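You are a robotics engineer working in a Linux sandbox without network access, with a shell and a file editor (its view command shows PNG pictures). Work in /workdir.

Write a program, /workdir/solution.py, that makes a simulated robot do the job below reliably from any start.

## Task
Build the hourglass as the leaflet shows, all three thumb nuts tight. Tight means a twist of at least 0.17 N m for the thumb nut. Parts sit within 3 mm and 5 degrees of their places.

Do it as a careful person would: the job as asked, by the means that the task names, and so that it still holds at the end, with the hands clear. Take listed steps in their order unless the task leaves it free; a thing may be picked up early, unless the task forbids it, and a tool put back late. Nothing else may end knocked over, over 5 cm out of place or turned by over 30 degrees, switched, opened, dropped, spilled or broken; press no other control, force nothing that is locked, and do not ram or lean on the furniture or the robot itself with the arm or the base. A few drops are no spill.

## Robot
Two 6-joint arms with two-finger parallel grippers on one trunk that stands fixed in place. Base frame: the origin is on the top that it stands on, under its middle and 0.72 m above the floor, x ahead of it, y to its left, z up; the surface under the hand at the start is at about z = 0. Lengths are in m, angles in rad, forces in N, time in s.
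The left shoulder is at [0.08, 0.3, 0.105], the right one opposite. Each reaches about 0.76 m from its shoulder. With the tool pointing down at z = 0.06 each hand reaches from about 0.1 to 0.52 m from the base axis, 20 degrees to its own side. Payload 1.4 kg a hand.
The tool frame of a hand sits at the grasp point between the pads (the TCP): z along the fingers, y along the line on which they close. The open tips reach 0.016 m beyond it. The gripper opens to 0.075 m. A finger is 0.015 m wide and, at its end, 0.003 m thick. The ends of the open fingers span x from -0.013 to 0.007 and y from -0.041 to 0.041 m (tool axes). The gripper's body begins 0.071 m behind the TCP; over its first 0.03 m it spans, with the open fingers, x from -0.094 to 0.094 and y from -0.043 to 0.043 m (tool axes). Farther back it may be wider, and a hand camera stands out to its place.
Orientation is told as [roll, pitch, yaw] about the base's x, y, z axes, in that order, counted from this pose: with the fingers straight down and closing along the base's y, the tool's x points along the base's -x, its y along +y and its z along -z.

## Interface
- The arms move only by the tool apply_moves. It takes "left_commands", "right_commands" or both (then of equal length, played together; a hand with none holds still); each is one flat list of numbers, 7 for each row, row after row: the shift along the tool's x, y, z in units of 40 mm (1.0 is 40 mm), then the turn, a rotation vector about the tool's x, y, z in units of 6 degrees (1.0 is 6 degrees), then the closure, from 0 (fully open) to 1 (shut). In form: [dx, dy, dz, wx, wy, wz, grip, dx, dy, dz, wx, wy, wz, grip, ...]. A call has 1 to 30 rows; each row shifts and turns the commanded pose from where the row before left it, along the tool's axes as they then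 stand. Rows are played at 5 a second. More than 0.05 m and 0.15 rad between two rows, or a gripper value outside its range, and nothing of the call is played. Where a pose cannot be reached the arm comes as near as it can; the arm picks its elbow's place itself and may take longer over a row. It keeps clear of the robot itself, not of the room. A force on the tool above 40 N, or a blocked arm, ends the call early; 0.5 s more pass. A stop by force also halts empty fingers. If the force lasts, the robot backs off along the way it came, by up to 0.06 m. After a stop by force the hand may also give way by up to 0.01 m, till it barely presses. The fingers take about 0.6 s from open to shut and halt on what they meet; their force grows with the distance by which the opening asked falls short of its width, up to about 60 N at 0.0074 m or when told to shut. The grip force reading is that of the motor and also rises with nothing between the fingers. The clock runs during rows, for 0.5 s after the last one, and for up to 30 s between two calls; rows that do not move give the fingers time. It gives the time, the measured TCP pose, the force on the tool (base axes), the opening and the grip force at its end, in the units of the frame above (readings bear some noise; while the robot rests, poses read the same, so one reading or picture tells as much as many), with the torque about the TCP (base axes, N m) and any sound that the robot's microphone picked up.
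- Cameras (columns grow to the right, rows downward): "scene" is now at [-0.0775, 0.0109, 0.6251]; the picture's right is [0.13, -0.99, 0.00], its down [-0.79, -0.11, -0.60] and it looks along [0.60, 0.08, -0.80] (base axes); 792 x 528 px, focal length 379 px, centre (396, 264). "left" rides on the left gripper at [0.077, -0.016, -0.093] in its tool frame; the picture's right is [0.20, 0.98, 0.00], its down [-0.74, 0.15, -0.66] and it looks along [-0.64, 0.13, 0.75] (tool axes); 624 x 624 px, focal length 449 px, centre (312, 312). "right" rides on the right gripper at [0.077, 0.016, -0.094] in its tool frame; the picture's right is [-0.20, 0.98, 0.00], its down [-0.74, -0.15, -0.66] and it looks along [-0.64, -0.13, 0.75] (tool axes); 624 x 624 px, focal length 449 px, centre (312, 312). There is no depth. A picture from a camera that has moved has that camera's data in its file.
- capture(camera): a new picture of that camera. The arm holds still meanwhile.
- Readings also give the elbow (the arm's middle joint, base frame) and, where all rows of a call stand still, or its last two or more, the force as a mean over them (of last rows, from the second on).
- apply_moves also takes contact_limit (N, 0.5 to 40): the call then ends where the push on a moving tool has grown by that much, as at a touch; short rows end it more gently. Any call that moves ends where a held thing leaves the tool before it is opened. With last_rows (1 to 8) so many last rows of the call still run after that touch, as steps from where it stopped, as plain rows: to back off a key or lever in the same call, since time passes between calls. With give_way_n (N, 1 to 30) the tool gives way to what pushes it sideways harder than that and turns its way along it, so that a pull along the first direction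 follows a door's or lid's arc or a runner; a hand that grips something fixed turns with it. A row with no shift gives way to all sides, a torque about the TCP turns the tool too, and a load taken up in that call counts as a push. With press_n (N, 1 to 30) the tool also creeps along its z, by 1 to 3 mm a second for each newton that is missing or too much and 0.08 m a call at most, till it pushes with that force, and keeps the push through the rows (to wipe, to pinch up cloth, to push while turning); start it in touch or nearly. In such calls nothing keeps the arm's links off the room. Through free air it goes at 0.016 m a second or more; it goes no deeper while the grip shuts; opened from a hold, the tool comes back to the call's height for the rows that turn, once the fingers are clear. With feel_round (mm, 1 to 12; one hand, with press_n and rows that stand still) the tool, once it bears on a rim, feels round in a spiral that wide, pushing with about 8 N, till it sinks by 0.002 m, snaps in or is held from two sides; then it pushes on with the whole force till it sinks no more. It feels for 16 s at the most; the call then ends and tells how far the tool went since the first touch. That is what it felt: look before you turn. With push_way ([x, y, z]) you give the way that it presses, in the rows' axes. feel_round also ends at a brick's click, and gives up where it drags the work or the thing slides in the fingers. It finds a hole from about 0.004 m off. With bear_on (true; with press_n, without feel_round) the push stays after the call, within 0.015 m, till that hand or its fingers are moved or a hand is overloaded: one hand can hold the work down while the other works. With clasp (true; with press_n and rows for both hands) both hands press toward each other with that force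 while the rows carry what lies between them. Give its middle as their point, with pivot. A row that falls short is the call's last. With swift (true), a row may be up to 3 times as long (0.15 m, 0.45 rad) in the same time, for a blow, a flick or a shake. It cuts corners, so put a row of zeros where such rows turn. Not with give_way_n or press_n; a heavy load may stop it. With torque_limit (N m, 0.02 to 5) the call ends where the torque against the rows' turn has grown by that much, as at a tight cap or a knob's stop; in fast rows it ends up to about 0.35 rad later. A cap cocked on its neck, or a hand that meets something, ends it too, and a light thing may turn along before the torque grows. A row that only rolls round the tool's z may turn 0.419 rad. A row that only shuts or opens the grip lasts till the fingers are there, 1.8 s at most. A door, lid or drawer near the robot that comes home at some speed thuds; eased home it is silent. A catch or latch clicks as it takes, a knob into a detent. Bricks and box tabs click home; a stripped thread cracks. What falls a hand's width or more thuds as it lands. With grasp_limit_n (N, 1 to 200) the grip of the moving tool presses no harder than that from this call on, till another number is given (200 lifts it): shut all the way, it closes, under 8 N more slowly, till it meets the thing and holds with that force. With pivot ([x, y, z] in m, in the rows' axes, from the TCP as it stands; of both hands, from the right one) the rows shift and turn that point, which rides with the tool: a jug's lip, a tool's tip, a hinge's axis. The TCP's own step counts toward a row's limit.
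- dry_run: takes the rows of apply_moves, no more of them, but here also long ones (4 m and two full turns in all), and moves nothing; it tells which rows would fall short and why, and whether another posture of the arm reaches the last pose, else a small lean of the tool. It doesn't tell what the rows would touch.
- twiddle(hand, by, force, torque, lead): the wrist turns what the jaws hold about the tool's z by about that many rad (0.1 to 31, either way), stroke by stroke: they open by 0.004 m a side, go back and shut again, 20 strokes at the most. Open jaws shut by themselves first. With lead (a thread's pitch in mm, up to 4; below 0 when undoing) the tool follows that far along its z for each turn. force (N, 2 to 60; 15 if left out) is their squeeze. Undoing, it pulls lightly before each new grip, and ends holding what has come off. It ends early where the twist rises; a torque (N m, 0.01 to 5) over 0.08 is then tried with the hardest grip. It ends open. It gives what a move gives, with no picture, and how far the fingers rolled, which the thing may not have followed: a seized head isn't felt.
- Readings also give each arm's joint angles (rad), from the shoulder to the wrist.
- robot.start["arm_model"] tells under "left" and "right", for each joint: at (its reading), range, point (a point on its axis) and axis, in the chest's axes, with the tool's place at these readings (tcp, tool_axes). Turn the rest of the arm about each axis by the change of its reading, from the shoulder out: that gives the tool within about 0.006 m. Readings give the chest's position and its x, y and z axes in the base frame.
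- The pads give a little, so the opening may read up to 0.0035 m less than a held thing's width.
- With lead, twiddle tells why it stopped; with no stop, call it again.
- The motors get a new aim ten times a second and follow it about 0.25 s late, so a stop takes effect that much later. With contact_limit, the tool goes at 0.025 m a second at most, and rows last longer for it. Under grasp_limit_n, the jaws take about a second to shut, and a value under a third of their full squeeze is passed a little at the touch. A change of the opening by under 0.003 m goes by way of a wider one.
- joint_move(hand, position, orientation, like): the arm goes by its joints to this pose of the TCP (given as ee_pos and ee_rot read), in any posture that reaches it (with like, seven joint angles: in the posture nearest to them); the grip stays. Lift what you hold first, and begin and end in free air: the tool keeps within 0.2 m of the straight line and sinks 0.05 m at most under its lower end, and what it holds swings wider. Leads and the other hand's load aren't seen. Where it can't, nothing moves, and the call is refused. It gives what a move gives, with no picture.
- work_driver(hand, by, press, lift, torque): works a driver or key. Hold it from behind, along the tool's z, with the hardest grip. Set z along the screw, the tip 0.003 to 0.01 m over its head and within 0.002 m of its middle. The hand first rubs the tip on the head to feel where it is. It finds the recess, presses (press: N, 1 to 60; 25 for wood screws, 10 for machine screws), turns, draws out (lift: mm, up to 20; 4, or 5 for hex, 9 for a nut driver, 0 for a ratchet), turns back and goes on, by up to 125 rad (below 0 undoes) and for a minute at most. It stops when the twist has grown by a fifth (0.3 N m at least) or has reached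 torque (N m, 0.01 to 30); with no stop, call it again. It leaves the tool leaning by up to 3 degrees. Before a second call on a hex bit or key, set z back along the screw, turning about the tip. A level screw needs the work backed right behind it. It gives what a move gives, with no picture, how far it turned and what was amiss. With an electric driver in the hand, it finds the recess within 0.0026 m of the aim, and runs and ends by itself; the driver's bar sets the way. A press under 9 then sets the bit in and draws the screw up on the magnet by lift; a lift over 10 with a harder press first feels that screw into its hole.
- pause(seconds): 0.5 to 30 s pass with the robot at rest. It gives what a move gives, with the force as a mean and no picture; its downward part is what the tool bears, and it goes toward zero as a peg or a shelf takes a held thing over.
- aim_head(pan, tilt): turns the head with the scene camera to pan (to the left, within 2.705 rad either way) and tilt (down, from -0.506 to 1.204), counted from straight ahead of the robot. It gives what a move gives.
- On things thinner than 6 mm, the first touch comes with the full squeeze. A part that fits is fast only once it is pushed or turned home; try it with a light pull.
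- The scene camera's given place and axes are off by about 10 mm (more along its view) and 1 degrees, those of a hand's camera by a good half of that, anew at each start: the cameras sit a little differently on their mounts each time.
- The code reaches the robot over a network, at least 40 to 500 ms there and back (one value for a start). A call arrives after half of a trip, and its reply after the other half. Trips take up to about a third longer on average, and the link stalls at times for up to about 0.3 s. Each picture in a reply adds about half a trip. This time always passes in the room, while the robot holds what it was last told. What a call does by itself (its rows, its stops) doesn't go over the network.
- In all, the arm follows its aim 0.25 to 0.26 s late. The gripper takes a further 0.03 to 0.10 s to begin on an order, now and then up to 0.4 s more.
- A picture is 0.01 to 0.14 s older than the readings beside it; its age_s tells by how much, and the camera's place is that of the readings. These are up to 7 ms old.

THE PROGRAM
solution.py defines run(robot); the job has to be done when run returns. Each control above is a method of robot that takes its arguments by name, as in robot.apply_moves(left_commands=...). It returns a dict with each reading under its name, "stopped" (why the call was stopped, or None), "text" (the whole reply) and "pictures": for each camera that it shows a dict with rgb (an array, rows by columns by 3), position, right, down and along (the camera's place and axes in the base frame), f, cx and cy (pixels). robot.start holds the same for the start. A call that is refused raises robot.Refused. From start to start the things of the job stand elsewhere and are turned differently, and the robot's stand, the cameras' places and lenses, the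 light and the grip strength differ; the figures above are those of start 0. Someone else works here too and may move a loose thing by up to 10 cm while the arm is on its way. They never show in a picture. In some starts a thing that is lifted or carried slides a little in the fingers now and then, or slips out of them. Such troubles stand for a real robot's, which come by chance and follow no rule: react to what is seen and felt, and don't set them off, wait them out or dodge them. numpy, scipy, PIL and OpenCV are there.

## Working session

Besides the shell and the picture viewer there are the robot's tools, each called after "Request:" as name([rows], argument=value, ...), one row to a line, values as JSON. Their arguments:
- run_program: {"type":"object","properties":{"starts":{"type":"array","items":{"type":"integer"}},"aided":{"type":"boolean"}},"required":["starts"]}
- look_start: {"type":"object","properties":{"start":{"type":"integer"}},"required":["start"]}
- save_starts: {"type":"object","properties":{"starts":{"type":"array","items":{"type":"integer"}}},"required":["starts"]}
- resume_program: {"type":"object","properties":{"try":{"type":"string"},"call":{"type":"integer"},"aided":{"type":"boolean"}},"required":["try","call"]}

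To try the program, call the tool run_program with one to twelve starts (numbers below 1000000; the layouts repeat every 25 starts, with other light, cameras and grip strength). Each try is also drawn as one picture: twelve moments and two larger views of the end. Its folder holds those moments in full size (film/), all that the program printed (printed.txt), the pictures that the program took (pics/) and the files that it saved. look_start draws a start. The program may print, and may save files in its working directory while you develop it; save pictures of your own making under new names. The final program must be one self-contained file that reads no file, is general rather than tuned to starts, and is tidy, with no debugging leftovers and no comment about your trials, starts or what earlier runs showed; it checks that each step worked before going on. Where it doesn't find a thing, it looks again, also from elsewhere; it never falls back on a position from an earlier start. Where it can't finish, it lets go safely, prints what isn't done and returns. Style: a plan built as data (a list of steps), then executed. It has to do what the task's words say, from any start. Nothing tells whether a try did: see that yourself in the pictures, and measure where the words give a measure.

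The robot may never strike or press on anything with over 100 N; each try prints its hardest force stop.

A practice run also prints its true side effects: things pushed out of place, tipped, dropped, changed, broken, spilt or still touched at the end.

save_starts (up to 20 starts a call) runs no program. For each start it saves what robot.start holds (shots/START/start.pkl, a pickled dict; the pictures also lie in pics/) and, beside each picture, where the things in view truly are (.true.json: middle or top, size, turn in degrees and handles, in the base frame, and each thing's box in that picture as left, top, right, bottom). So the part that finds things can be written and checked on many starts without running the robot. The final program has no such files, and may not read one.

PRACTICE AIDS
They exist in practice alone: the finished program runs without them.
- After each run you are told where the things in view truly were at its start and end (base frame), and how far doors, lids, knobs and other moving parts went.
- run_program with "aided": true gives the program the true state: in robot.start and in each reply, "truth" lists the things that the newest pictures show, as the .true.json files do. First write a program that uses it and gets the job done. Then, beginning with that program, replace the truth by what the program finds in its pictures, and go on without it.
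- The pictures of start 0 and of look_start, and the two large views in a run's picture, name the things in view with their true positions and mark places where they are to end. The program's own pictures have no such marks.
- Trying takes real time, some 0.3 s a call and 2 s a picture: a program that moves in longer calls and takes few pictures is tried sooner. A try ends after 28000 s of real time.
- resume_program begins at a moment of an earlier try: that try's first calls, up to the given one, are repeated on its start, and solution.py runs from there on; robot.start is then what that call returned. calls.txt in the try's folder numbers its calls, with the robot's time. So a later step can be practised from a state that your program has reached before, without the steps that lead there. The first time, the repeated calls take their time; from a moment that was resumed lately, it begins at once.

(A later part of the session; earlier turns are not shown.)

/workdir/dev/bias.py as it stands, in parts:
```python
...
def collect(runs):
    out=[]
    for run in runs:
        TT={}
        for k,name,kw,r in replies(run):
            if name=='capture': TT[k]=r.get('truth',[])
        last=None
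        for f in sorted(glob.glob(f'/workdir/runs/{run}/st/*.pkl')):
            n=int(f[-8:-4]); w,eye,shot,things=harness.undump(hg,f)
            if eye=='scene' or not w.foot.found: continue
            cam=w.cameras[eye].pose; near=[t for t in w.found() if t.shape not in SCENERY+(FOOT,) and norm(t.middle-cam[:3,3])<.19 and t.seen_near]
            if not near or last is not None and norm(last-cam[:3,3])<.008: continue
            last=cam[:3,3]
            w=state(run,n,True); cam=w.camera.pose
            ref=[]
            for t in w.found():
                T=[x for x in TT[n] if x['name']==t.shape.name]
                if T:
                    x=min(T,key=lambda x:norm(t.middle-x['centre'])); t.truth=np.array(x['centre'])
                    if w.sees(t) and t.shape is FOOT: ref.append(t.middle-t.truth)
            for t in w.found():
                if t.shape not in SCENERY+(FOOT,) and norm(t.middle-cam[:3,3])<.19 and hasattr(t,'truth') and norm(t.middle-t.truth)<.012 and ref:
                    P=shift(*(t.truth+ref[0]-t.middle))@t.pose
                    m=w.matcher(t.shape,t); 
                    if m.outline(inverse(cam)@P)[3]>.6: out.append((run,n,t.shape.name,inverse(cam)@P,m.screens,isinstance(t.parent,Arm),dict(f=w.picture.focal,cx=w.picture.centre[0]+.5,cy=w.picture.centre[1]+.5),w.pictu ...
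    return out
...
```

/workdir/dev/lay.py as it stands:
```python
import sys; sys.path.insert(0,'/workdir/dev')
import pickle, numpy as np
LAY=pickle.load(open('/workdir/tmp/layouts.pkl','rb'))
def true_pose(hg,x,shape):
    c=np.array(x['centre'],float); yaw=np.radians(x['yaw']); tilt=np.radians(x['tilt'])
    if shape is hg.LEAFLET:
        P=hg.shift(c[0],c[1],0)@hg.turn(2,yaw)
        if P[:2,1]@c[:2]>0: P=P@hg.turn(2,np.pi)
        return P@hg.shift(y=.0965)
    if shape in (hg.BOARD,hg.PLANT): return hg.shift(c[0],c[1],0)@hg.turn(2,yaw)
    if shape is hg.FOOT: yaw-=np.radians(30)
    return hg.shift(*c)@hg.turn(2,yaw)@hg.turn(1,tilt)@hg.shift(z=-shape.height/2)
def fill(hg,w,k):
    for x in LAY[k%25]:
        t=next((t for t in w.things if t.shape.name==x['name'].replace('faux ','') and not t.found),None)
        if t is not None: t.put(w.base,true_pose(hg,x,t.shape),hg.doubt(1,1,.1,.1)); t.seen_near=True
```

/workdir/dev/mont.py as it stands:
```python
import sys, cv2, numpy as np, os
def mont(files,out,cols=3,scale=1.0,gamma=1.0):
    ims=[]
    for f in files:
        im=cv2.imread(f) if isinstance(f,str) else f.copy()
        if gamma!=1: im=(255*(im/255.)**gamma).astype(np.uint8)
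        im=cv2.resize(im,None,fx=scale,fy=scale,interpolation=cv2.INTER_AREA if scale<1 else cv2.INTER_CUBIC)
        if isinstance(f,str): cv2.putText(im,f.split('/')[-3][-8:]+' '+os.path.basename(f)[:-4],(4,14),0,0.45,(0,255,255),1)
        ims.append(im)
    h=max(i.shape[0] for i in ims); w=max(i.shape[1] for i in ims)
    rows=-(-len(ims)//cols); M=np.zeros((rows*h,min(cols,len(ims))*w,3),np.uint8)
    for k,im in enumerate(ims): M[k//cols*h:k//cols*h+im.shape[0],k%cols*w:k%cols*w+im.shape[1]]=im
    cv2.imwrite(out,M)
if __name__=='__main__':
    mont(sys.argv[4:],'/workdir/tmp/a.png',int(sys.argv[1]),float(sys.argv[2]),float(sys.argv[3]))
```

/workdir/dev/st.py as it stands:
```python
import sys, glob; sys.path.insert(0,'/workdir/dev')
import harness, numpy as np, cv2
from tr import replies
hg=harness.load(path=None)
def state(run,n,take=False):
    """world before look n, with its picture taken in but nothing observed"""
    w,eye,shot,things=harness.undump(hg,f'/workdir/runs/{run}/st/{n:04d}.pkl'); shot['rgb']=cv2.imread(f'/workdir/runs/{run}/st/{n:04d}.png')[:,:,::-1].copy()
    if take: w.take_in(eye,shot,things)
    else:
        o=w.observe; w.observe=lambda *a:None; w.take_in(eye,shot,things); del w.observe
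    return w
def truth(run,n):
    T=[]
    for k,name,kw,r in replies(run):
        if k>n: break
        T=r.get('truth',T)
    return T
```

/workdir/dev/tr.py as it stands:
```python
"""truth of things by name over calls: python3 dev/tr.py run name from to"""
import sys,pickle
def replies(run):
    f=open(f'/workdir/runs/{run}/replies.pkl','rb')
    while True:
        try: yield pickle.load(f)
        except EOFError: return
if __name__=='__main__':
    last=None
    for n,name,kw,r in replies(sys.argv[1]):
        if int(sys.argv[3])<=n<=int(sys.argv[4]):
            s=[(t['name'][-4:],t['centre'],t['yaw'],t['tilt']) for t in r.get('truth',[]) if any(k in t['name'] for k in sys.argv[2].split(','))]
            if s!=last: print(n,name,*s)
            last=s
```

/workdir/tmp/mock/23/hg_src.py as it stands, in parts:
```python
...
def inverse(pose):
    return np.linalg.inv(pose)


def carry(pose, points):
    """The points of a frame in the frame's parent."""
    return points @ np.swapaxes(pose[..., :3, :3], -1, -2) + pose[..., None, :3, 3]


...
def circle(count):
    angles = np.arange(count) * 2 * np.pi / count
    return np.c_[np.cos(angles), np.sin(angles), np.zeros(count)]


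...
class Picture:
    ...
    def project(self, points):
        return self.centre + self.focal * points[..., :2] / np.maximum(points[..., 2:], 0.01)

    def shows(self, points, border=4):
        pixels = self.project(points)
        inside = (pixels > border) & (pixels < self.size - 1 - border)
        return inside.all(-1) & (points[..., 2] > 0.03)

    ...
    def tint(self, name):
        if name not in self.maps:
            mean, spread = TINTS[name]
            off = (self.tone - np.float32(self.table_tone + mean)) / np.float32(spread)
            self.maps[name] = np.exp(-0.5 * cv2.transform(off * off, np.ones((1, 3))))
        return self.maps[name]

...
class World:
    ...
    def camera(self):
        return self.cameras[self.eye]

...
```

View /workdir/tmp/a.png

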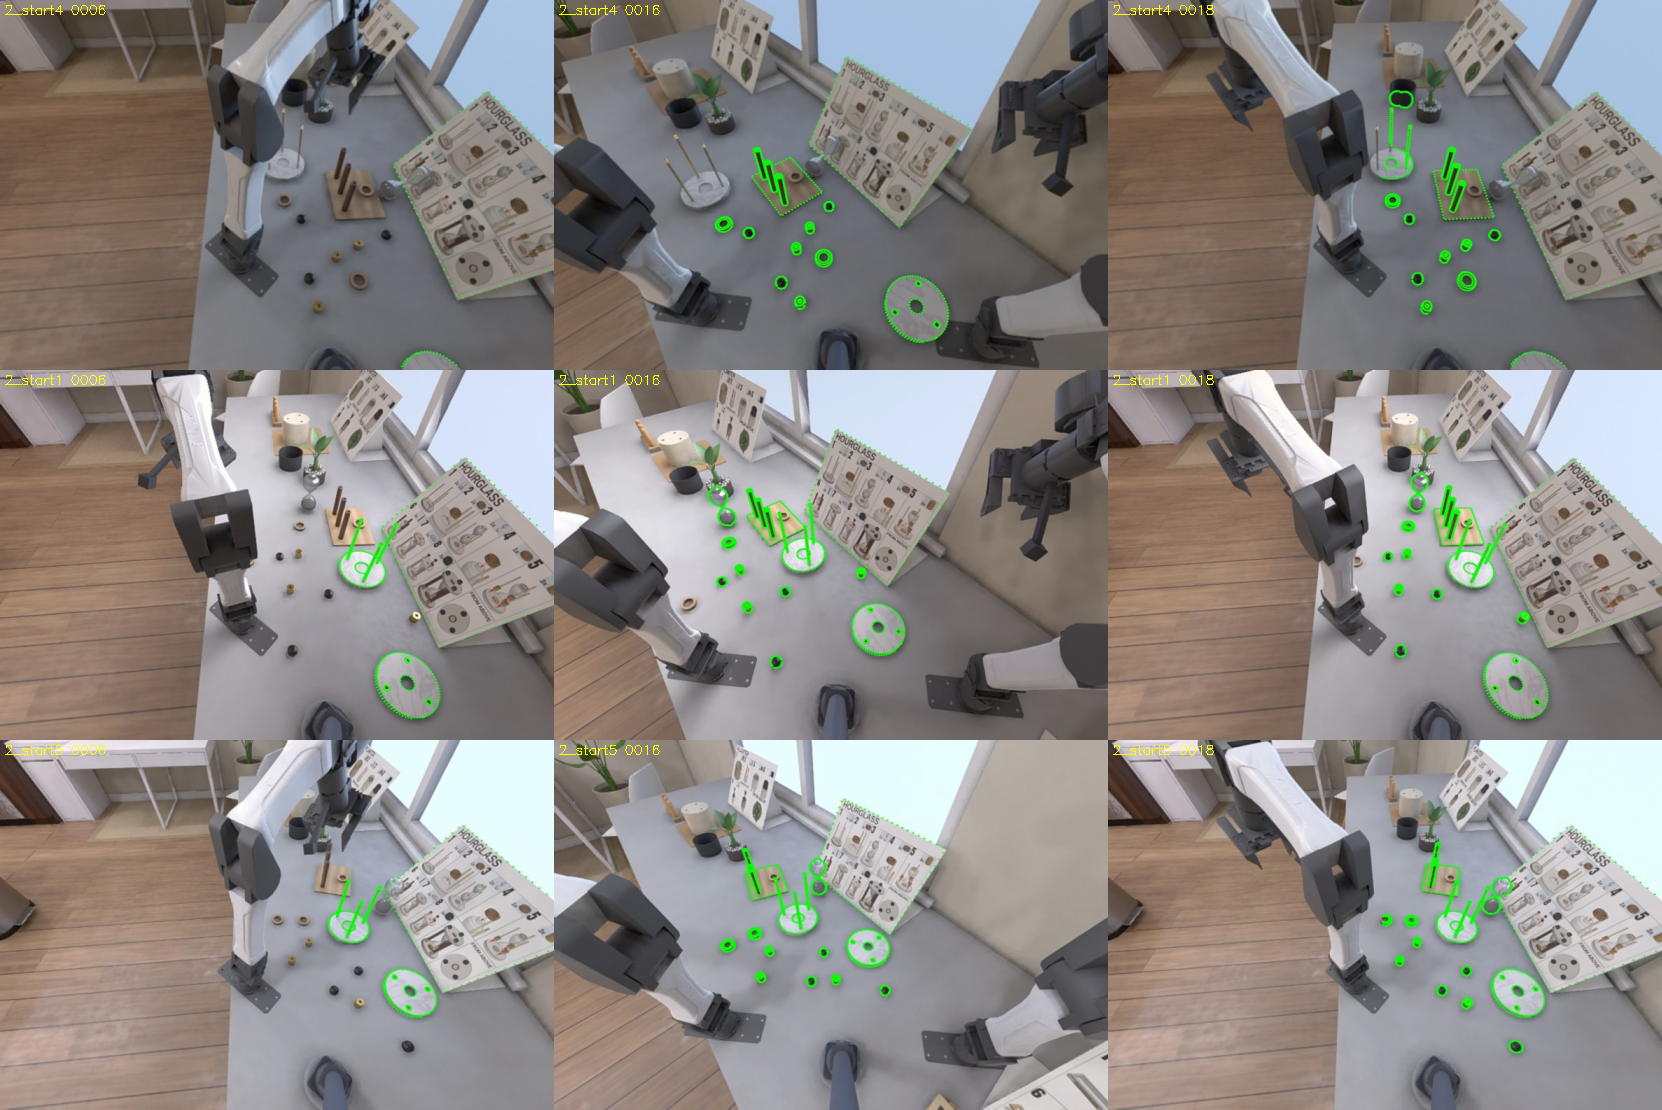

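```bash
cd /workdir; cat > tmp/tab.py <<'E'
import sys,glob; sys.path.insert(0,'dev')
from tr import replies
from lay import LAY
import numpy as np
ours=('marble foot','marble top','cork ring','glass bulb','walnut column','brass collar','thumb nut')
extra={}
for d in sorted(glob.glob('runs/01*')):
    k=int(d.split('start')[1])%25
    try:
        for n,name,kw,r in replies(d[5:]):
            for t in r.get('truth',[]):
                if t['name'] not in ours: extra.setdefault(k,{}).setdefault(t['name'],t)
    except FileNotFoundError: pass
for k in range(25):
    L={x['name']:x for x in LAY[k] if x['name'] not in ours}; L.update(extra.get(k,{}))
    b=L['parts board']; yaw=np.radians(b['yaw']); c=np.array(b['centre'][:2])
    R=np.array([[np.cos(yaw),-np.sin(yaw)],[np.sin(yaw),np.cos(yaw)]])
    if (R.T@(-c))[1]>0: R=-R
    f=lambda p:(R.T@(np.array(p[:2])-c)).round(2)
    P=np.array([f(x['centre']) for x in LAY[k] if x['name'] in ours and 'bulb' not in x['name']])
    print(k,b['yaw'],'robot',f([0,0]),'parts',P.min(0),P.max(0),'bulb',[f(x['centre']) for x in LAY[k] if 'bulb' in x['name']][0],*['%s%s'%(n[-5:],f(x['centre'])) for n,x in L.items() if n!='parts board'])
print({n:x['size'] for e in extra.values() for n,x in e.items()})
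E
python3 tmp/tab.py
```

```text
0 -151.0 robot [-0.67 -0.02] parts [-0.52 -0.19] [-0.    0.12] bulb [-0.05 -0.12] aflet[-0.21 -0.32] plant[0.2 0.1] frame[-0.94 -0.15]
1 -138.0 robot [ 0.59 -0.17] parts [-0.06 -0.35] [0.51 0.1 ] bulb [-0.1  -0.13] aflet[0.22 0.22] plant[-0.28 -0.09]
2 -152.0 robot [ 0.67 -0.01] parts [-0.06 -0.23] [0.49 0.31] bulb [-0.11  0.11] aflet[0.15 0.3 ]
3 -137.0 robot [ 0.58 -0.22] parts [-0.06 -0.19] [0.5  0.05] bulb [-0.03 -0.18] aflet[0.21 0.22] plant[-0.25 -0.07]
4 -137.0 robot [ 0.44 -0.15] parts [-0.12 -0.21] [0.47 0.06] bulb [0.01 0.13] aflet[0.1  0.26] plant[-0.38 -0.05] liner[-0.49 -0.13]
5 -153.0 robot [-0.7  -0.03] parts [-0.58 -0.24] [0.06 0.18] bulb [-0.14 -0.18] aflet[-0.19 -0.36] plant[0.23 0.09] liner[0.31 0.2 ]
6 -135.0 robot [ 0.56 -0.18] parts [-0.06 -0.26] [0.5  0.09] bulb [-0.15 -0.04] aflet[0.2  0.24] plant[-0.26 -0.05]
7 -123.0 robot [ 0.34 -0.14] parts [-0.06 -0.04] [0.48 0.36] bulb [-0.2  -0.03] plant[-0.16 -0.14]
8 -151.0 robot [ 0.73 -0.05] parts [-0.06 -0.29] [0.56 0.14] bulb [-0.08  0.17] aflet[0.19 0.28] plant[-0.21 -0.13]
9 -124.0 robot [ 0.65 -0.33] parts [-0.06 -0.32] [0.57 0.05] bulb [0.08 0.05] aflet[0.31 0.21] plant[-0.22  0.02]
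10 -133.0 robot [ 0.53 -0.23] parts [-0.12 -0.24] [0.49 0.15] bulb [-0.01  0.09] aflet[0.12 0.25] plant[-0.33 -0.03]
11 -107.0 robot [ 0.45 -0.5 ] parts [-0.06 -0.39] [ 0.4  -0.03] bulb [-0.09 -0.09] aflet[0.28 0.12] plant[-0.28  0.09]
12 -141.0 robot [ 0.7  -0.16] parts [-0.06 -0.23] [0.48 0.1 ] bulb [0.11 0.11] aflet[0.24 0.26]
13 -136.0 robot [ 0.59 -0.19] parts [-0.06 -0.25] [0.45 0.07] bulb [-0.05  0.04] aflet[0.21 0.22] plant[-0.29 -0.08]
14 -137.0 robot [ 0.71 -0.24] parts [-0.06 -0.25] [0.6  0.06] bulb [ 0.01 -0.29] aflet[0.26 0.21]
15 -116.0 robot [ 0.61 -0.32] parts [-0.06 -0.21] [0.61 0.06] bulb [0.05 0.03] aflet[0.39 0.22]
16 -134.0 robot [ 0.55 -0.25] parts [-0.06 -0.24] [0.47 0.03] bulb [-0.15 -0.11] aflet[0.23 0.22]Traceback (most recent call last):
  File "/workdir/tmp/tab.py", line 16, in <module>
    b=L['parts board']; yaw=np.radians(b['yaw']); c=np.array(b['centre'][:2])
      ~^^^^^^^^^^^^^^^
KeyError: 'parts board'
```

```bash
cd /workdir; cat > tmp/pl.py <<'E'
import sys,glob,os; sys.path.insert(0,'dev')
from st import *; from hg import *
from mont import mont
ims=[]
for d in sorted(glob.glob('runs/012*')):
    run=d[5:]; P=None
    for n,name,kw,r in replies(run):
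        for t in r.get('truth',[]):
            if 'plant' in t['name'] and 'liner' not in t['name'] and P is None: P=np.array(t['centre'])
    if P is None: print(run,'none'); continue
    cnt=0
    for f in sorted(glob.glob(d+'/st/*.pkl'))[:14]:
        n=int(f[-8:-4]); w=state(run,n); c=carry(inverse(w.camera.pose),P[None])
        if w.picture.shows(c,20)[0] and cnt<5:
            cnt+=1; px=w.picture.project(c)[0]; s=200/(.3*w.picture.focal/c[0,2]); M=np.array([[s,0,100-s*px[0]],[0,s,100-s*px[1]]])
            im=cv2.warpAffine(cv2.imread(f[:-3]+'png'),M,(200,200),flags=cv2.INTER_CUBIC)
            t=cv2.warpAffine(w.picture.tint('leaf'),M,(200,200))
            ax=carry(inverse(w.camera.pose),np.array([[*P[:2],z] for z in (0,.045,.08,.12,.16,.21)]))
            t=cv2.cvtColor((t*255).astype(np.uint8),cv2.COLOR_GRAY2BGR)
            for q in w.picture.project(ax)@M[:,:2].T+M[:,2]: cv2.circle(t,tuple(q.astype(int)),1,(0,0,255),-1)
            cv2.putText(im,'%s %d'%(run[9:],n),(2,12),0,.4,(0,255,255)); ims.append(np.hstack([im,t]))
mont(ims[:28],'tmp/a.png',4)
E
python3 tmp/pl.py
```

```text
012_start23 none
```

View /workdir/tmp/a.png

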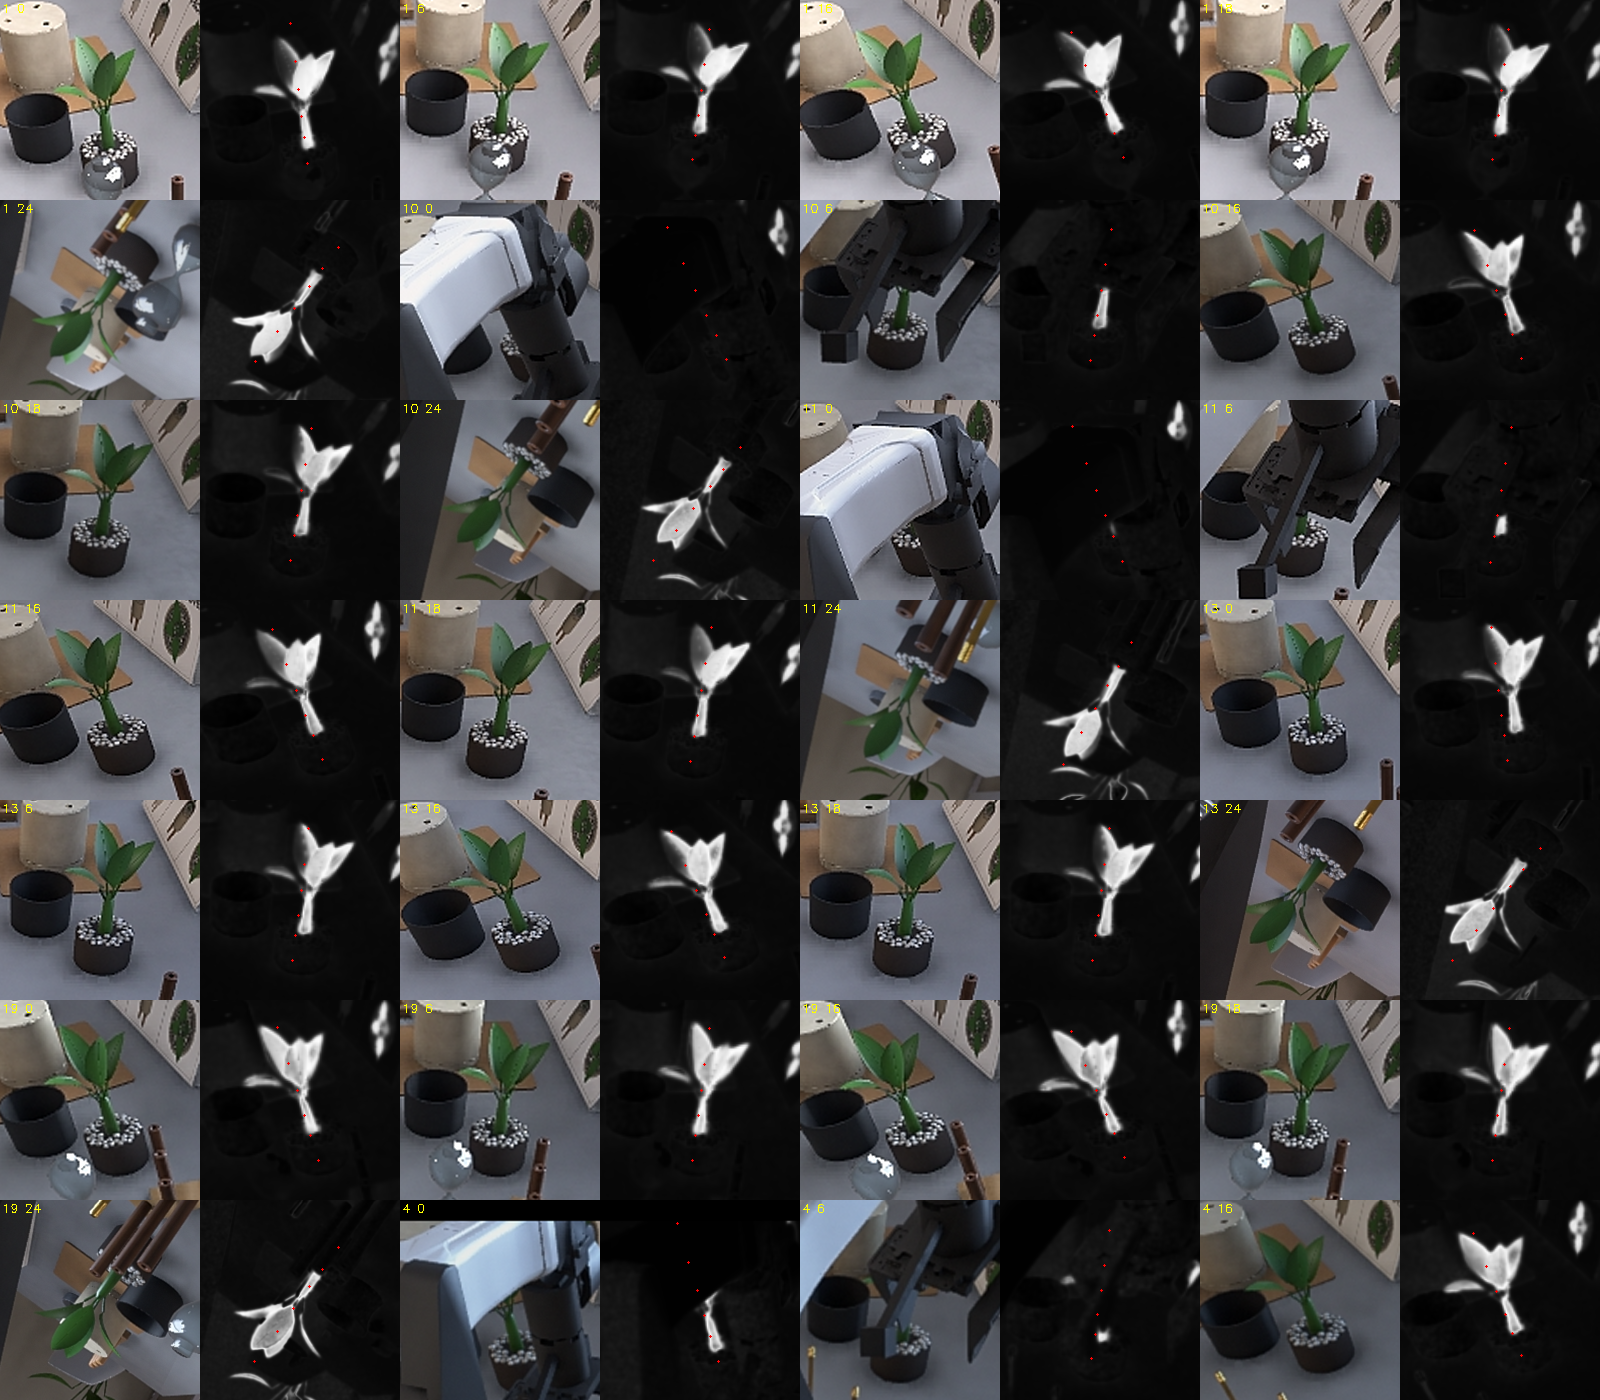

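```bash
cd /workdir; grep -n "PRINT" runs/012_start13/trace.txt | cut -c1-140; awk '$1>=126 && $1<=200' runs/012_start13/trace.txt | grep -v "glide\|settle" | cut -c1-200
```

```text
120: 108  176.1 PRINT   the glass bulb was not where it had been seen; trying again
170: 169  265.0 PRINT   the glass bulb doesn't sit right; trying again
666: 848 1082.3 PRINT   the walnut column can't be brought into a grip that serves; trying again
879:1113 1386.6 PRINT   the marble top doesn't sit right; trying again
1176:1478 1917.6 PRINT   the left arm was stopped: stopped in row 12 (left hand): the held thing left the tool; the commanded pose is now th
1184:1481 1920.5 PRINT   the hand has no room to turn the thumb nut; trying again
1192:1483 1922.8 PRINT Stopped: the hand has no room to turn the thumb nut. Not done: screw a thumb nut tight on rod 1; screw a thumb nut ti
 128  208.7  travel [-0.531  0.011  1.649  0.873  0.511  0.622] -> None calls 4 cpu 0.5
 129  208.7  look left cpu 0.5 leaf(3,5,0) bulb(1,5,-0 t3/4)
 129  208.7  glance [0.348 0.155 0.092]
 131  210.8   look scene cpu 0.6 foot(-0,6,-0) top(1,4,0) leaf(3,4,0) bulb(2,6,2 t3/4) coll(-2,4,-0) nut(-2,4,0) coll(-3,7,-1) coll(-3,8,-0) ring(-3,7,-0) ring(-1,6,0)
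 133  216.7  enter left bulb 3.316
 133  216.7   line_up left bulb 3.316 0
 134  216.7    look left cpu 0.8 foot(-0,6,-0) bulb(-1,6,1)
 142  224.4    look left cpu 0.6 foot(-0,6,-0) bulb(-1,7,0)
 146  228.1    look left cpu 0.6 foot(-0,6,-0) bulb(-0,7,1)
 151  232.7    look left cpu 0.5 foot(-0,6,-0) bulb(-1,6,0)
 152  235.2   dip 0 0.006 0.006122 [ 0.005  0.015  0.008 -0.008  0.016  0.013]
 154  236.6 release left bulb
 155  237.6  open_to 0.036 -> None calls 1 cpu 0.0
 157  240.2  withdraw  -> None calls 2 cpu 0.0
 157  240.2 locate bulb bulb
 158  240.2  look left cpu 0.6 top(1,4,0) leaf(3,4,0)
 158  240.2  view left [0.354 0.153 0.089] 0.2 bulb [[0.307 0.275 0.229]]
 160  247.5   travel [-0.61  -0.172  1.617  1.377 -0.216 -1.622] None -> None calls 2 cpu 0.2
 161  247.5   look left cpu 1.4 foot(-0,6,-0) boar(-2,9,-0) bulb(0,6,2) nut(-2,4,0) coll(-3,7,-1) nut(1,7,0) colu(-2,7,1) nut(1,7,0) ring(-3,7,-0)
 161  247.5  view left [0.348 0.156 0.092] 0.2 bulb [[0.307 0.275 0.229],[0.235 0.048 0.291]]
 163  254.5   travel [-0.331 -0.605  2.275  0.695  0.136 -0.212] None -> None calls 2 cpu 0.2
 164  254.5   look left cpu 1.3 foot(-0,6,-0) leaf(2,4,0) !boar(-2,9,-0) bulb(0,6,1) colu(-3,8,0) colu(-3,8,0) nut(1,7,0) colu(-2,7,1)
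 164  254.5  view left [0.348 0.156 0.091] 0.2 bulb [[0.307 0.275 0.229],[0.235 0.048 0.291],[0.173 0.206 0.17 ]]
 168  265.0   travel [-0.63   0.172  1.367  1.411  0.084  1.806] None -> None calls 4 cpu 0.3
 169  265.0   look left cpu 0.5 foot(-0,6,-0) top(1,4,0) leaf(2,4,0) bulb(0,6,1) nut(1,7,0)
 169  265.0 PRINT   the glass bulb doesn't sit right; trying again
 169  265.0 recover bulb
 171  267.3  withdraw  -> None calls 2 cpu 0.0
 171  267.3 === step 3 stand the bulb in the ring
 171  267.3 pick_up bulb
 171  267.3  choose_pick World [bulb] bulb -> <0.6 left [348. 156.  91.] tilt 27> calls 0 cpu 0.4
 171  267.3  take left bulb Grip <0.3 >
 172  268.7    open_to 0.046 -> None calls 1 cpu 0.0
 174  273.8   travel [-0.42  -0.005  1.408  1.288  0.167  0.348] 0.046 -> None calls 3 cpu 0.2
 175  273.8   look left cpu 0.6 foot(-0,6,-0) top(1,4,0) leaf(2,4,0) boar(-2,9,-0) bulb(0,6,1) nut(1,7,0)
 179  277.7   look left cpu 0.8 foot(-0,6,-0) top(1,4,0) leaf(2,5,0) boar(-2,9,-0) bulb(0,6,1) nut(1,7,0)
 183  281.6   look left cpu 0.3 bulb(0,6,1)
 184  284.6   shut 18 -> None calls 1 cpu 0.0 gap 24.3
 187  287.3   look left cpu 0.9 foot(-0,6,-0) top(1,4,0) leaf(1,5,0) boar(-2,9,-0) bulb(-0,6,1) nut(1,7,0)
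 187  287.3 bring left bulb
 189  292.5  travel [-0.668  0.194  1.347  1.147  0.133  0.274] -> None calls 2 cpu 0.5
 190  292.5  look left cpu 0.7 top(1,4,0) leaf(1,5,0) bulb(0,6,1) nut(1,7,0) nut(1,7,0)
 190  292.5  glance [0.348 0.155 0.092]
 192  294.5   look scene cpu 0.8 foot(-0,6,-0) top(1,4,0) leaf(2,5,0) bulb(-0,6,1) coll(-2,4,-0) nut(-2,4,0) coll(-3,6,-1) nut(0,7,0) ring(-3,7,-0) ring(-2,6,0)
 194  300.3  enter left bulb 3.142
 194  300.3   line_up left bulb 3.142 0
 195  300.3    look left cpu 0.5 foot(-0,6,-0) bulb(-1,6,2)
```

```bash
cd /workdir; python3 dev/tr.py 012_start13 bulb,foot 150 170; python3 dev/tr.py 012_start13 bulb,foot 195 235;  python3 dev/tr.py 012_start13 top,foot 1080 1190 | cut -c1-200; awk '$1>=585 && $1<=700' runs/012_start13/trace.txt | grep -v "glide\|settle" | cut -c1-200
```

```text
150 apply_moves ('foot', [0.348, 0.149, 0.092], -117.0, 0) ('bulb', [0.348, 0.15, 0.104], 67.0, 1)
152 apply_moves ('foot', [0.348, 0.149, 0.092], -117.0, 0) ('bulb', [0.349, 0.149, 0.094], 67.0, 1)
154 apply_moves ('foot', [0.348, 0.149, 0.092], -117.0, 0) ('bulb', [0.348, 0.15, 0.09], 67.0, 1)
155 apply_moves ('foot', [0.348, 0.149, 0.092], -117.0, 0) ('bulb', [0.348, 0.15, 0.09], 67.0, 0)
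195 capture ('foot', [0.348, 0.149, 0.092], -117.0, 0) ('bulb', [0.348, 0.147, 0.105], 56.0, 0)
196 apply_moves ('foot', [0.348, 0.149, 0.092], -117.0, 0) ('bulb', [0.349, 0.148, 0.098], 55.0, 1)
198 apply_moves ('foot', [0.348, 0.149, 0.092], -117.0, 0) ('bulb', [0.349, 0.148, 0.107], 55.0, 1)
199 apply_moves ('foot', [0.348, 0.149, 0.092], -117.0, 0) ('bulb', [0.349, 0.147, 0.101], 54.0, 1)
200 apply_moves ('foot', [0.348, 0.149, 0.092], -117.0, 0) ('bulb', [0.349, 0.147, 0.102], 54.0, 0)
201 apply_moves ('foot', [0.348, 0.149, 0.092], -117.0, 0) ('bulb', [0.35, 0.147, 0.104], 54.0, 1)
202 apply_moves ('foot', [0.348, 0.149, 0.092], -117.0, 0) ('bulb', [0.348, 0.148, 0.102], 54.0, 0)
204 apply_moves ('foot', [0.348, 0.149, 0.092], -117.0, 0) ('bulb', [0.349, 0.148, 0.102], 53.0, 1)
206 apply_moves ('foot', [0.348, 0.149, 0.092], -117.0, 0) ('bulb', [0.349, 0.149, 0.102], 53.0, 1)
207 apply_moves ('foot', [0.348, 0.149, 0.092], -117.0, 0) ('bulb', [0.348, 0.149, 0.101], 53.0, 1)
208 apply_moves ('foot', [0.348, 0.149, 0.092], -117.0, 0) ('bulb', [0.348, 0.148, 0.102], 52.0, 1)
209 apply_moves ('foot', [0.348, 0.149, 0.092], -117.0, 0) ('bulb', [0.348, 0.148, 0.103], 52.0, 1)
210 apply_moves ('foot', [0.348, 0.149, 0.092], -117.0, 0) ('bulb', [0.347, 0.148, 0.102], 52.0, 1)
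211 apply_moves ('foot', [0.348, 0.149, 0.092], -117.0, 0) ('bulb', [0.348, 0.149, 0.102], 51.0, 1)
214 apply_moves ('foot', [0.348, 0.149, 0.092], -117.0, 0) ('bulb', [0.348, 0.148, 0.102], 51.0, 1)
215 apply_moves ('foot', [0.348, 0.149, 0.092], -117.0, 0) ('bulb', [0.348, 0.149, 0.103], 51.0, 1)
216 apply_moves ('foot', [0.348, 0.149, 0.092], -117.0, 0) ('bulb', [0.347, 0.149, 0.102], 52.0, 1)
217 apply_moves ('foot', [0.348, 0.149, 0.092], -117.0, 0) ('bulb', [0.348, 0.149, 0.102], 51.0, 1)
219 apply_moves ('foot', [0.348, 0.149, 0.092], -117.0, 0) ('bulb', [0.348, 0.148, 0.102], 51.0, 1)
220 apply_moves ('foot', [0.348, 0.149, 0.092], -117.0, 0) ('bulb', [0.348, 0.149, 0.103], 50.0, 1)
222 apply_moves ('foot', [0.348, 0.149, 0.092], -117.0, 0) ('bulb', [0.348, 0.149, 0.093], 50.0, 1)
224 apply_moves ('foot', [0.348, 0.149, 0.092], -117.0, 0) ('bulb', [0.348, 0.149, 0.09], 57.0, 1)
225 apply_moves ('foot', [0.348, 0.149, 0.092], -117.0, 0) ('bulb', [0.348, 0.149, 0.09], 57.0, 0)
1080 apply_moves ('foot', [0.348, 0.149, 0.092], -117.0, 0) (' top', [0.347, 0.149, 0.194], -117.0, 0)
1082 apply_moves ('foot', [0.348, 0.149, 0.092], -117.0, 0) (' top', [0.347, 0.149, 0.196], -117.0, 1)
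1083 apply_moves ('foot', [0.348, 0.149, 0.092], -117.0, 0) (' top', [0.347, 0.149, 0.195], -117.0, 0)
1085 apply_moves ('foot', [0.348, 0.149, 0.092], -117.0, 0) (' top', [0.346, 0.149, 0.194], -117.0, 0)
1087 apply_moves ('foot', [0.348, 0.149, 0.092], -117.0, 0) (' top', [0.346, 0.149, 0.194], -117.0, 1)
1088 apply_moves ('foot', [0.348, 0.149, 0.092], -117.0, 0) (' top', [0.346, 0.149, 0.191], -117.0, 1)
1089 apply_moves ('foot', [0.348, 0.149, 0.092], -117.0, 0) (' top', [0.346, 0.149, 0.192], -117.0, 1)
1090 apply_moves ('foot', [0.348, 0.149, 0.092], -117.0, 0) (' top', [0.346, 0.15, 0.195], -117.0, 1)
1091 apply_moves ('foot', [0.348, 0.149, 0.092], -117.0, 0) (' top', [0.346, 0.149, 0.195], -117.0, 1)
1095 apply_moves ('foot', [0.348, 0.149, 0.092], -117.0, 0) (' top', [0.349, 0.148, 0.187], -117.0, 1)
1096 apply_moves ('foot', [0.348, 0.149, 0.092], -117.0, 0) (' top', [0.349, 0.148, 0.182], -117.0, 1)
1098 apply_moves ('foot', [0.348, 0.149, 0.092], -117.0, 0) (' top', [0.349, 0.149, 0.181], -117.0, 3)
1099 apply_moves ('foot', [0.348, 0.149, 0.092], -117.0, 0) (' top', [0.35, 0.149, 0.18], -117.0, 0)
1128 apply_moves ('foot', [0.349, 0.149, 0.092], -116.0, 0) (' top', [0.348, 0.149, 0.175], -116.0, 1)
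1130 apply_moves ('foot', [0.349, 0.149, 0.092], -116.0, 0) (' top', [0.349, 0.149, 0.196], -116.0, 1)
1132 apply_moves ('foot', [0.349, 0.149, 0.092], -116.0, 0) (' top', [0.35, 0.149, 0.203], -116.0, 0)
1137 apply_moves ('foot', [0.349, 0.149, 0.092], -116.0, 0) (' top', [0.35, 0.149, 0.196], -116.0, 0)
1139 apply_moves ('foot', [0.349, 0.149, 0.092], -116.0, 0) (' top', [0.347, 0.15, 0.194], -116.0, 0)
1140 apply_moves ('foot', [0.349, 0.149, 0.092], -116.0, 0) (' top', [0.347, 0.15, 0.193], -116.0, 0)
1142 apply_moves ('foot', [0.349, 0.149, 0.092], -116.0, 0) (' top', [0.349, 0.149, 0.193], -116.0, 1)
1143 apply_moves ('foot', [0.349, 0.149, 0.092], -116.0, 0) (' top', [0.348, 0.149, 0.193], -116.0, 1)
1145 apply_moves ('foot', [0.349, 0.149, 0.092], -116.0, 0) (' top', [0.348, 0.149, 0.195], -116.0, 1)
1147 apply_moves ('foot', [0.349, 0.149, 0.092], -116.0, 0) (' top', [0.347, 0.15, 0.193], -116.0, 1)
1148 apply_moves ('foot', [0.349, 0.149, 0.092], -116.0, 0) (' top', [0.346, 0.148, 0.193], -116.0, 1)
1149 apply_moves ('foot', [0.349, 0.149, 0.092], -116.0, 0) (' top', [0.347, 0.148, 0.195], -116.0, 1)
1150 apply_moves ('foot', [0.349, 0.149, 0.092], -116.0, 0) (' top', [0.347, 0.147, 0.195], -116.0, 1)
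1151 apply_moves ('foot', [0.349, 0.149, 0.092], -116.0, 0) (' top', [0.347, 0.148, 0.192], -116.0, 1)
1153 apply_moves ('foot', [0.349, 0.149, 0.092], -116.0, 0) (' top', [0.348, 0.149, 0.192], -116.0, 1)
1154 apply_moves ('foot', [0.349, 0.149, 0.092], -116.0, 0) (' top', [0.347, 0.149, 0.193], -116.0, 1)
1157 apply_moves ('foot', [0.349, 0.149, 0.092], -116.0, 0) (' top', [0.348, 0.15, 0.193], -116.0, 1)
1158 apply_moves ('foot', [0.349, 0.149, 0.092], -116.0, 0) (' top', [0.347, 0.15, 0.193], -116.0, 1)
1161 apply_moves ('foot', [0.349, 0.149, 0.092], -116.0, 0) (' top', [0.35, 0.149, 0.186], -116.0, 0)
1162 apply_moves ('foot', [0.349, 0.149, 0.092], -116.0, 0) (' top', [0.35, 0.148, 0.182], -116.0, 1)
1164 apply_moves ('foot', [0.349, 0.149, 0.092], -116.0, 0) (' top', [0.35, 0.148, 0.181], -116.0, 2)
1165 apply_moves ('foot', [0.349, 0.149, 0.092], -116.0, 0) (' top', [0.348, 0.148, 0.167], -116.0, 0)
 587  790.8    look left cpu 0.8 colu(-2,5,-0) ring(-1,6,0) colu(-2,5,2 t0/5)
 592  795.7    look left cpu 0.5 colu(-2,5,-0) ring(-1,6,0) colu(-2,5,2 t1/6)
 597  800.3    look left cpu 0.8 colu(-2,5,-0) ring(-1,6,0) colu(-2,6,3 t1/6)
 601  804.1    look left cpu 0.9 colu(-2,5,-0) ring(-1,6,0) colu(-2,5,2 t1/6)
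 602  807.0   dip 0.001 0.006 -0.00196 [-0.007  0.025  0.006  0.005  0.025  0.006]
 603  808.0   line_up left column 4.014 -0.001
 604  808.0    look left cpu 0.8 colu(-2,5,-0) !ring(-1,6,0) colu(-1,6,2 t3/1)
 612  815.8    look left cpu 0.6 colu(-2,5,-0) ring(-1,6,0) colu(-2,6,2 t3/1)
 616  819.8    look left cpu 0.9 colu(-2,5,-0) !ring(-1,6,0) colu(-2,5,2 t1/4)
 620  823.8    look left cpu 0.7 colu(-2,5,-0) !ring(-1,6,0) colu(-2,5,2 t1/5)
 622  825.6    look left cpu 0.6 colu(-2,5,-0) !ring(-1,6,0) colu(-2,5,2 t0/5)
 623  828.1   dip -0.001 0.006 -0.001479 [-0.005  0.028  0.006  0.013  0.028 -0.01 ]
 624  829.3   line_up left column 4.014 0.002
 625  829.3    look left cpu 0.8 colu(-2,5,-0) !ring(-1,6,0) colu(-1,6,1 t2/2)
 629  833.2    look left cpu 0.5 colu(-2,5,-0) !ring(-1,6,0) colu(-1,6,1)
 637  840.7    look left cpu 0.6 colu(-2,5,-0) !ring(-1,6,0) colu(-1,7,1 t2/2)
 645  848.3    look left cpu 0.7 colu(-2,5,-0) !ring(-1,6,0) colu(-1,6,1 t1/2)
 653  855.9    look left cpu 0.5 colu(-2,5,-0) !ring(-1,6,0) colu(-1,6,2 t1/2)
 654  858.5   dip 0.002 0.006 -0.0009852 [-0.005  0.022  0.011  0.003  0.027 -0.004]
 655  859.7   line_up left column 4.014 -0.002
 656  859.7    look left cpu 0.8 !ring(-1,6,0) colu(-1,6,1 t3/2)
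 664  867.6    look left cpu 0.5 !ring(-1,6,0) colu(-1,6,1)
 669  872.4    look left cpu 0.5 colu(-1,6,2)
 677  880.7    look left cpu 0.7 colu(-1,6,1)
 683  886.4    look left cpu 0.6 colu(-1,6,2)
 684  889.2   dip -0.002 0.006 0.003115 [-0.006  0.013  0.005 -0.016 -0.001  0.001]
 685  890.7   dip -0.002 0.01 0.007921 [-0.006  0.017  0.004 -0.021 -0.001 -0.001]
 689  898.3 release left column
 690  899.3  open_to 0.028 -> None calls 1 cpu 0.0
 692  904.0  withdraw  -> None calls 2 cpu 0.0
 692  904.0 locate column column
 693  904.0  look left cpu 0.7 foot(-1,6,-0) leaf(1,6,0) bulb(-1,6,0) colu(-3,9,0) colu(-3,5,-1) coll(-2,6,-1) colu(-2,5,-0)
 693  904.0 === step 10 put a column on rod 3
 693  904.0 pick_up column
 693  904.0  choose_pick World [column] column -> <2.1 left [569. 348.  67.] tilt 35> calls 0 cpu 0.5
 693  904.0  take left column Grip <0.8 >
 694  906.4    open_to 0.038 -> None calls 1 cpu 0.0
 698  915.3   travel [ 0.082  0.576  0.93   1.024 -0.053 -0.073] 0.038 -> None calls 5 cpu 0.3
 699  915.3   look left cpu 0.1 colu(-3,9,0)
```

```bash
cd /workdir; awk '$1>=699 && $1<=900' runs/012_start13/trace.txt | grep -v "glide\|settle\|open_to\|withdraw" | cut -c1-160 | head -60; ls runs/012_start13/ck
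```

```text
 699  915.3   look left cpu 0.1 colu(-3,9,0)
 704  919.8   look left cpu 0.1 colu(-3,9,0)
 708  923.3   look left cpu 0.1 colu(-3,9,0)
 710  927.2   shut 15 -> None calls 1 cpu 0.0 gap 16.2
 713  929.9   look left cpu 0.1 colu(-2,10,-1 t2/0)
 713  929.9 set_down left Places arr(195,)
 715  937.4  travel [ 0.52  -0.188  1.87   0.881 -0.002 -0.005] -> None calls 2 cpu 0.1
 716  937.4  look left cpu 0.1 colu(-6,7,1)
 721  942.2  look left cpu 0.1 colu(-6,7,2 t0/3)
 733  954.4  look left cpu 0.1 colu(-8,6,0)
 733  954.4 pick_up column
 733  954.4  choose_pick World [column] column -> <2.2 left [338. 456.  59.] tilt 35> calls 0 cpu 0.6
 733  954.4  take left column Grip <0.8 >
 735  957.6   travel [ 0.381 -0.153  1.838  0.95  -0.374 -0.572] 0.038 -> None calls 2 cpu 0.1
 736  957.6   look left cpu 0.1 colu(-7,6,0)
 741  961.6   look left cpu 0.1 colu(-7,5,0)
 744  963.6   look left cpu 0.1 colu(-7,5,0)
 746  967.2   shut 15 -> None calls 1 cpu 0.0 gap 16.6
 749  969.6   look left cpu 0.1 colu(-6,7,0 t2/1)
 749  969.6 set_down left Places arr(195,)
 751  975.3  travel [ 0.493 -0.181  1.865  0.88  -0.08  -0.118] -> None calls 2 cpu 0.1
 752  975.3  look left cpu 0.1 colu(-7,7,1 t0/2)
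 756  979.2  look left cpu 0.1 colu(-7,7,1 t0/2)
 762  985.0  look left cpu 0.1 colu(-7,5,0)
 762  985.0 pick_up column
 762  985.0  choose_pick World [column] column -> <2.2 left [340. 456.  59.] tilt 35> calls 0 cpu 0.6
 762  985.0  take left column Grip <0.8 >
 764  989.2   travel [ 0.618 -0.155  1.837  0.943  0.332  0.533] 0.038 -> None calls 2 cpu 0.1
 765  989.2   look left cpu 0.2 !boar(-3,9,-0) colu(-8,6,0)
 769  992.5   look left cpu 0.2 !boar(-3,9,-0) colu(-9,6,0)
 773  995.7   look left cpu 0.1 colu(-9,6,0)
 774  998.5   shut 15 -> None calls 1 cpu 0.0 gap 16.4
 777 1001.0   look left cpu 0.2 boar(-3,9,-0) colu(-7,7,1)
 777 1001.0 set_down left Places arr(195,)
 779 1007.3  travel [ 0.495 -0.182  1.862  0.882 -0.078 -0.126] -> None calls 2 cpu 0.1
 780 1007.3  look left cpu 0.1 colu(-5,6,1 t0/2)
 784 1011.1  look left cpu 0.1 colu(-7,7,-0 t0/3)
 790 1017.1  look left cpu 0.1 colu(-7,5,0)
 790 1017.1 pick_up column
 790 1017.1  choose_pick World [column] column -> <2.2 left [340. 456.  59.] tilt 35> calls 0 cpu 0.5
 790 1017.1  take left column Grip <0.8 >
 792 1021.1   travel [ 0.619 -0.154  1.837  0.942  0.333  0.534] 0.038 -> None calls 2 cpu 0.1
 793 1021.1   look left cpu 0.1 boar(-3,9,-0) colu(-7,6,0)
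 796 1023.4   look left cpu 0.1 colu(-8,6,0)
 800 1026.5   look left cpu 0.1 colu(-8,7,0)
 801 1029.2   shut 15 -> None calls 1 cpu 0.0 gap 16.2
 804 1031.7   look left cpu 0.1 colu(-5,7,0)
 804 1031.7 set_down left Places arr(195,)
 806 1038.0  travel [ 0.496 -0.181  1.868  0.877 -0.079 -0.138] -> None calls 2 cpu 0.1
 807 1038.0  look left cpu 0.1 colu(-5,6,0 t0/2)
 811 1041.8  look left cpu 0.1 colu(-5,6,1 t0/2)
 817 1047.6  look left cpu 0.1 colu(-7,5,0)
 817 1047.6 pick_up column
 817 1047.6  choose_pick World [column] column -> <2.2 left [340. 457.  59.] tilt 35> calls 0 cpu 0.6
 817 1047.6  take left column Grip <0.8 >
 819 1051.7   travel [ 0.621 -0.154  1.837  0.94   0.332  0.531] 0.038 -> None calls 2 cpu 0.1
 820 1051.7   look left cpu 0.1 boar(-3,9,-0) colu(-8,6,0)
 823 1054.0   look left cpu 0.1 colu(-8,6,0)
 826 1056.3   look left cpu 0.1 colu(-8,5,0)
 827 1059.1   shut 15 -> None calls 1 cpu 0.0 gap 15.7
0000_0.pkl
0004_1.pkl
0030_2.pkl
0098_3.pkl
0110_3.pkl
0171_3.pkl
0231_4.pkl
0278_5.pkl
0323_6.pkl
0374_7.pkl
0428_8.pkl
0504_9.pkl
0693_10.pkl
0849_10.pkl
1045_11.pkl
1115_11.pkl
1171_12.pkl
1480_12.pkl
1482_12.pkl
```

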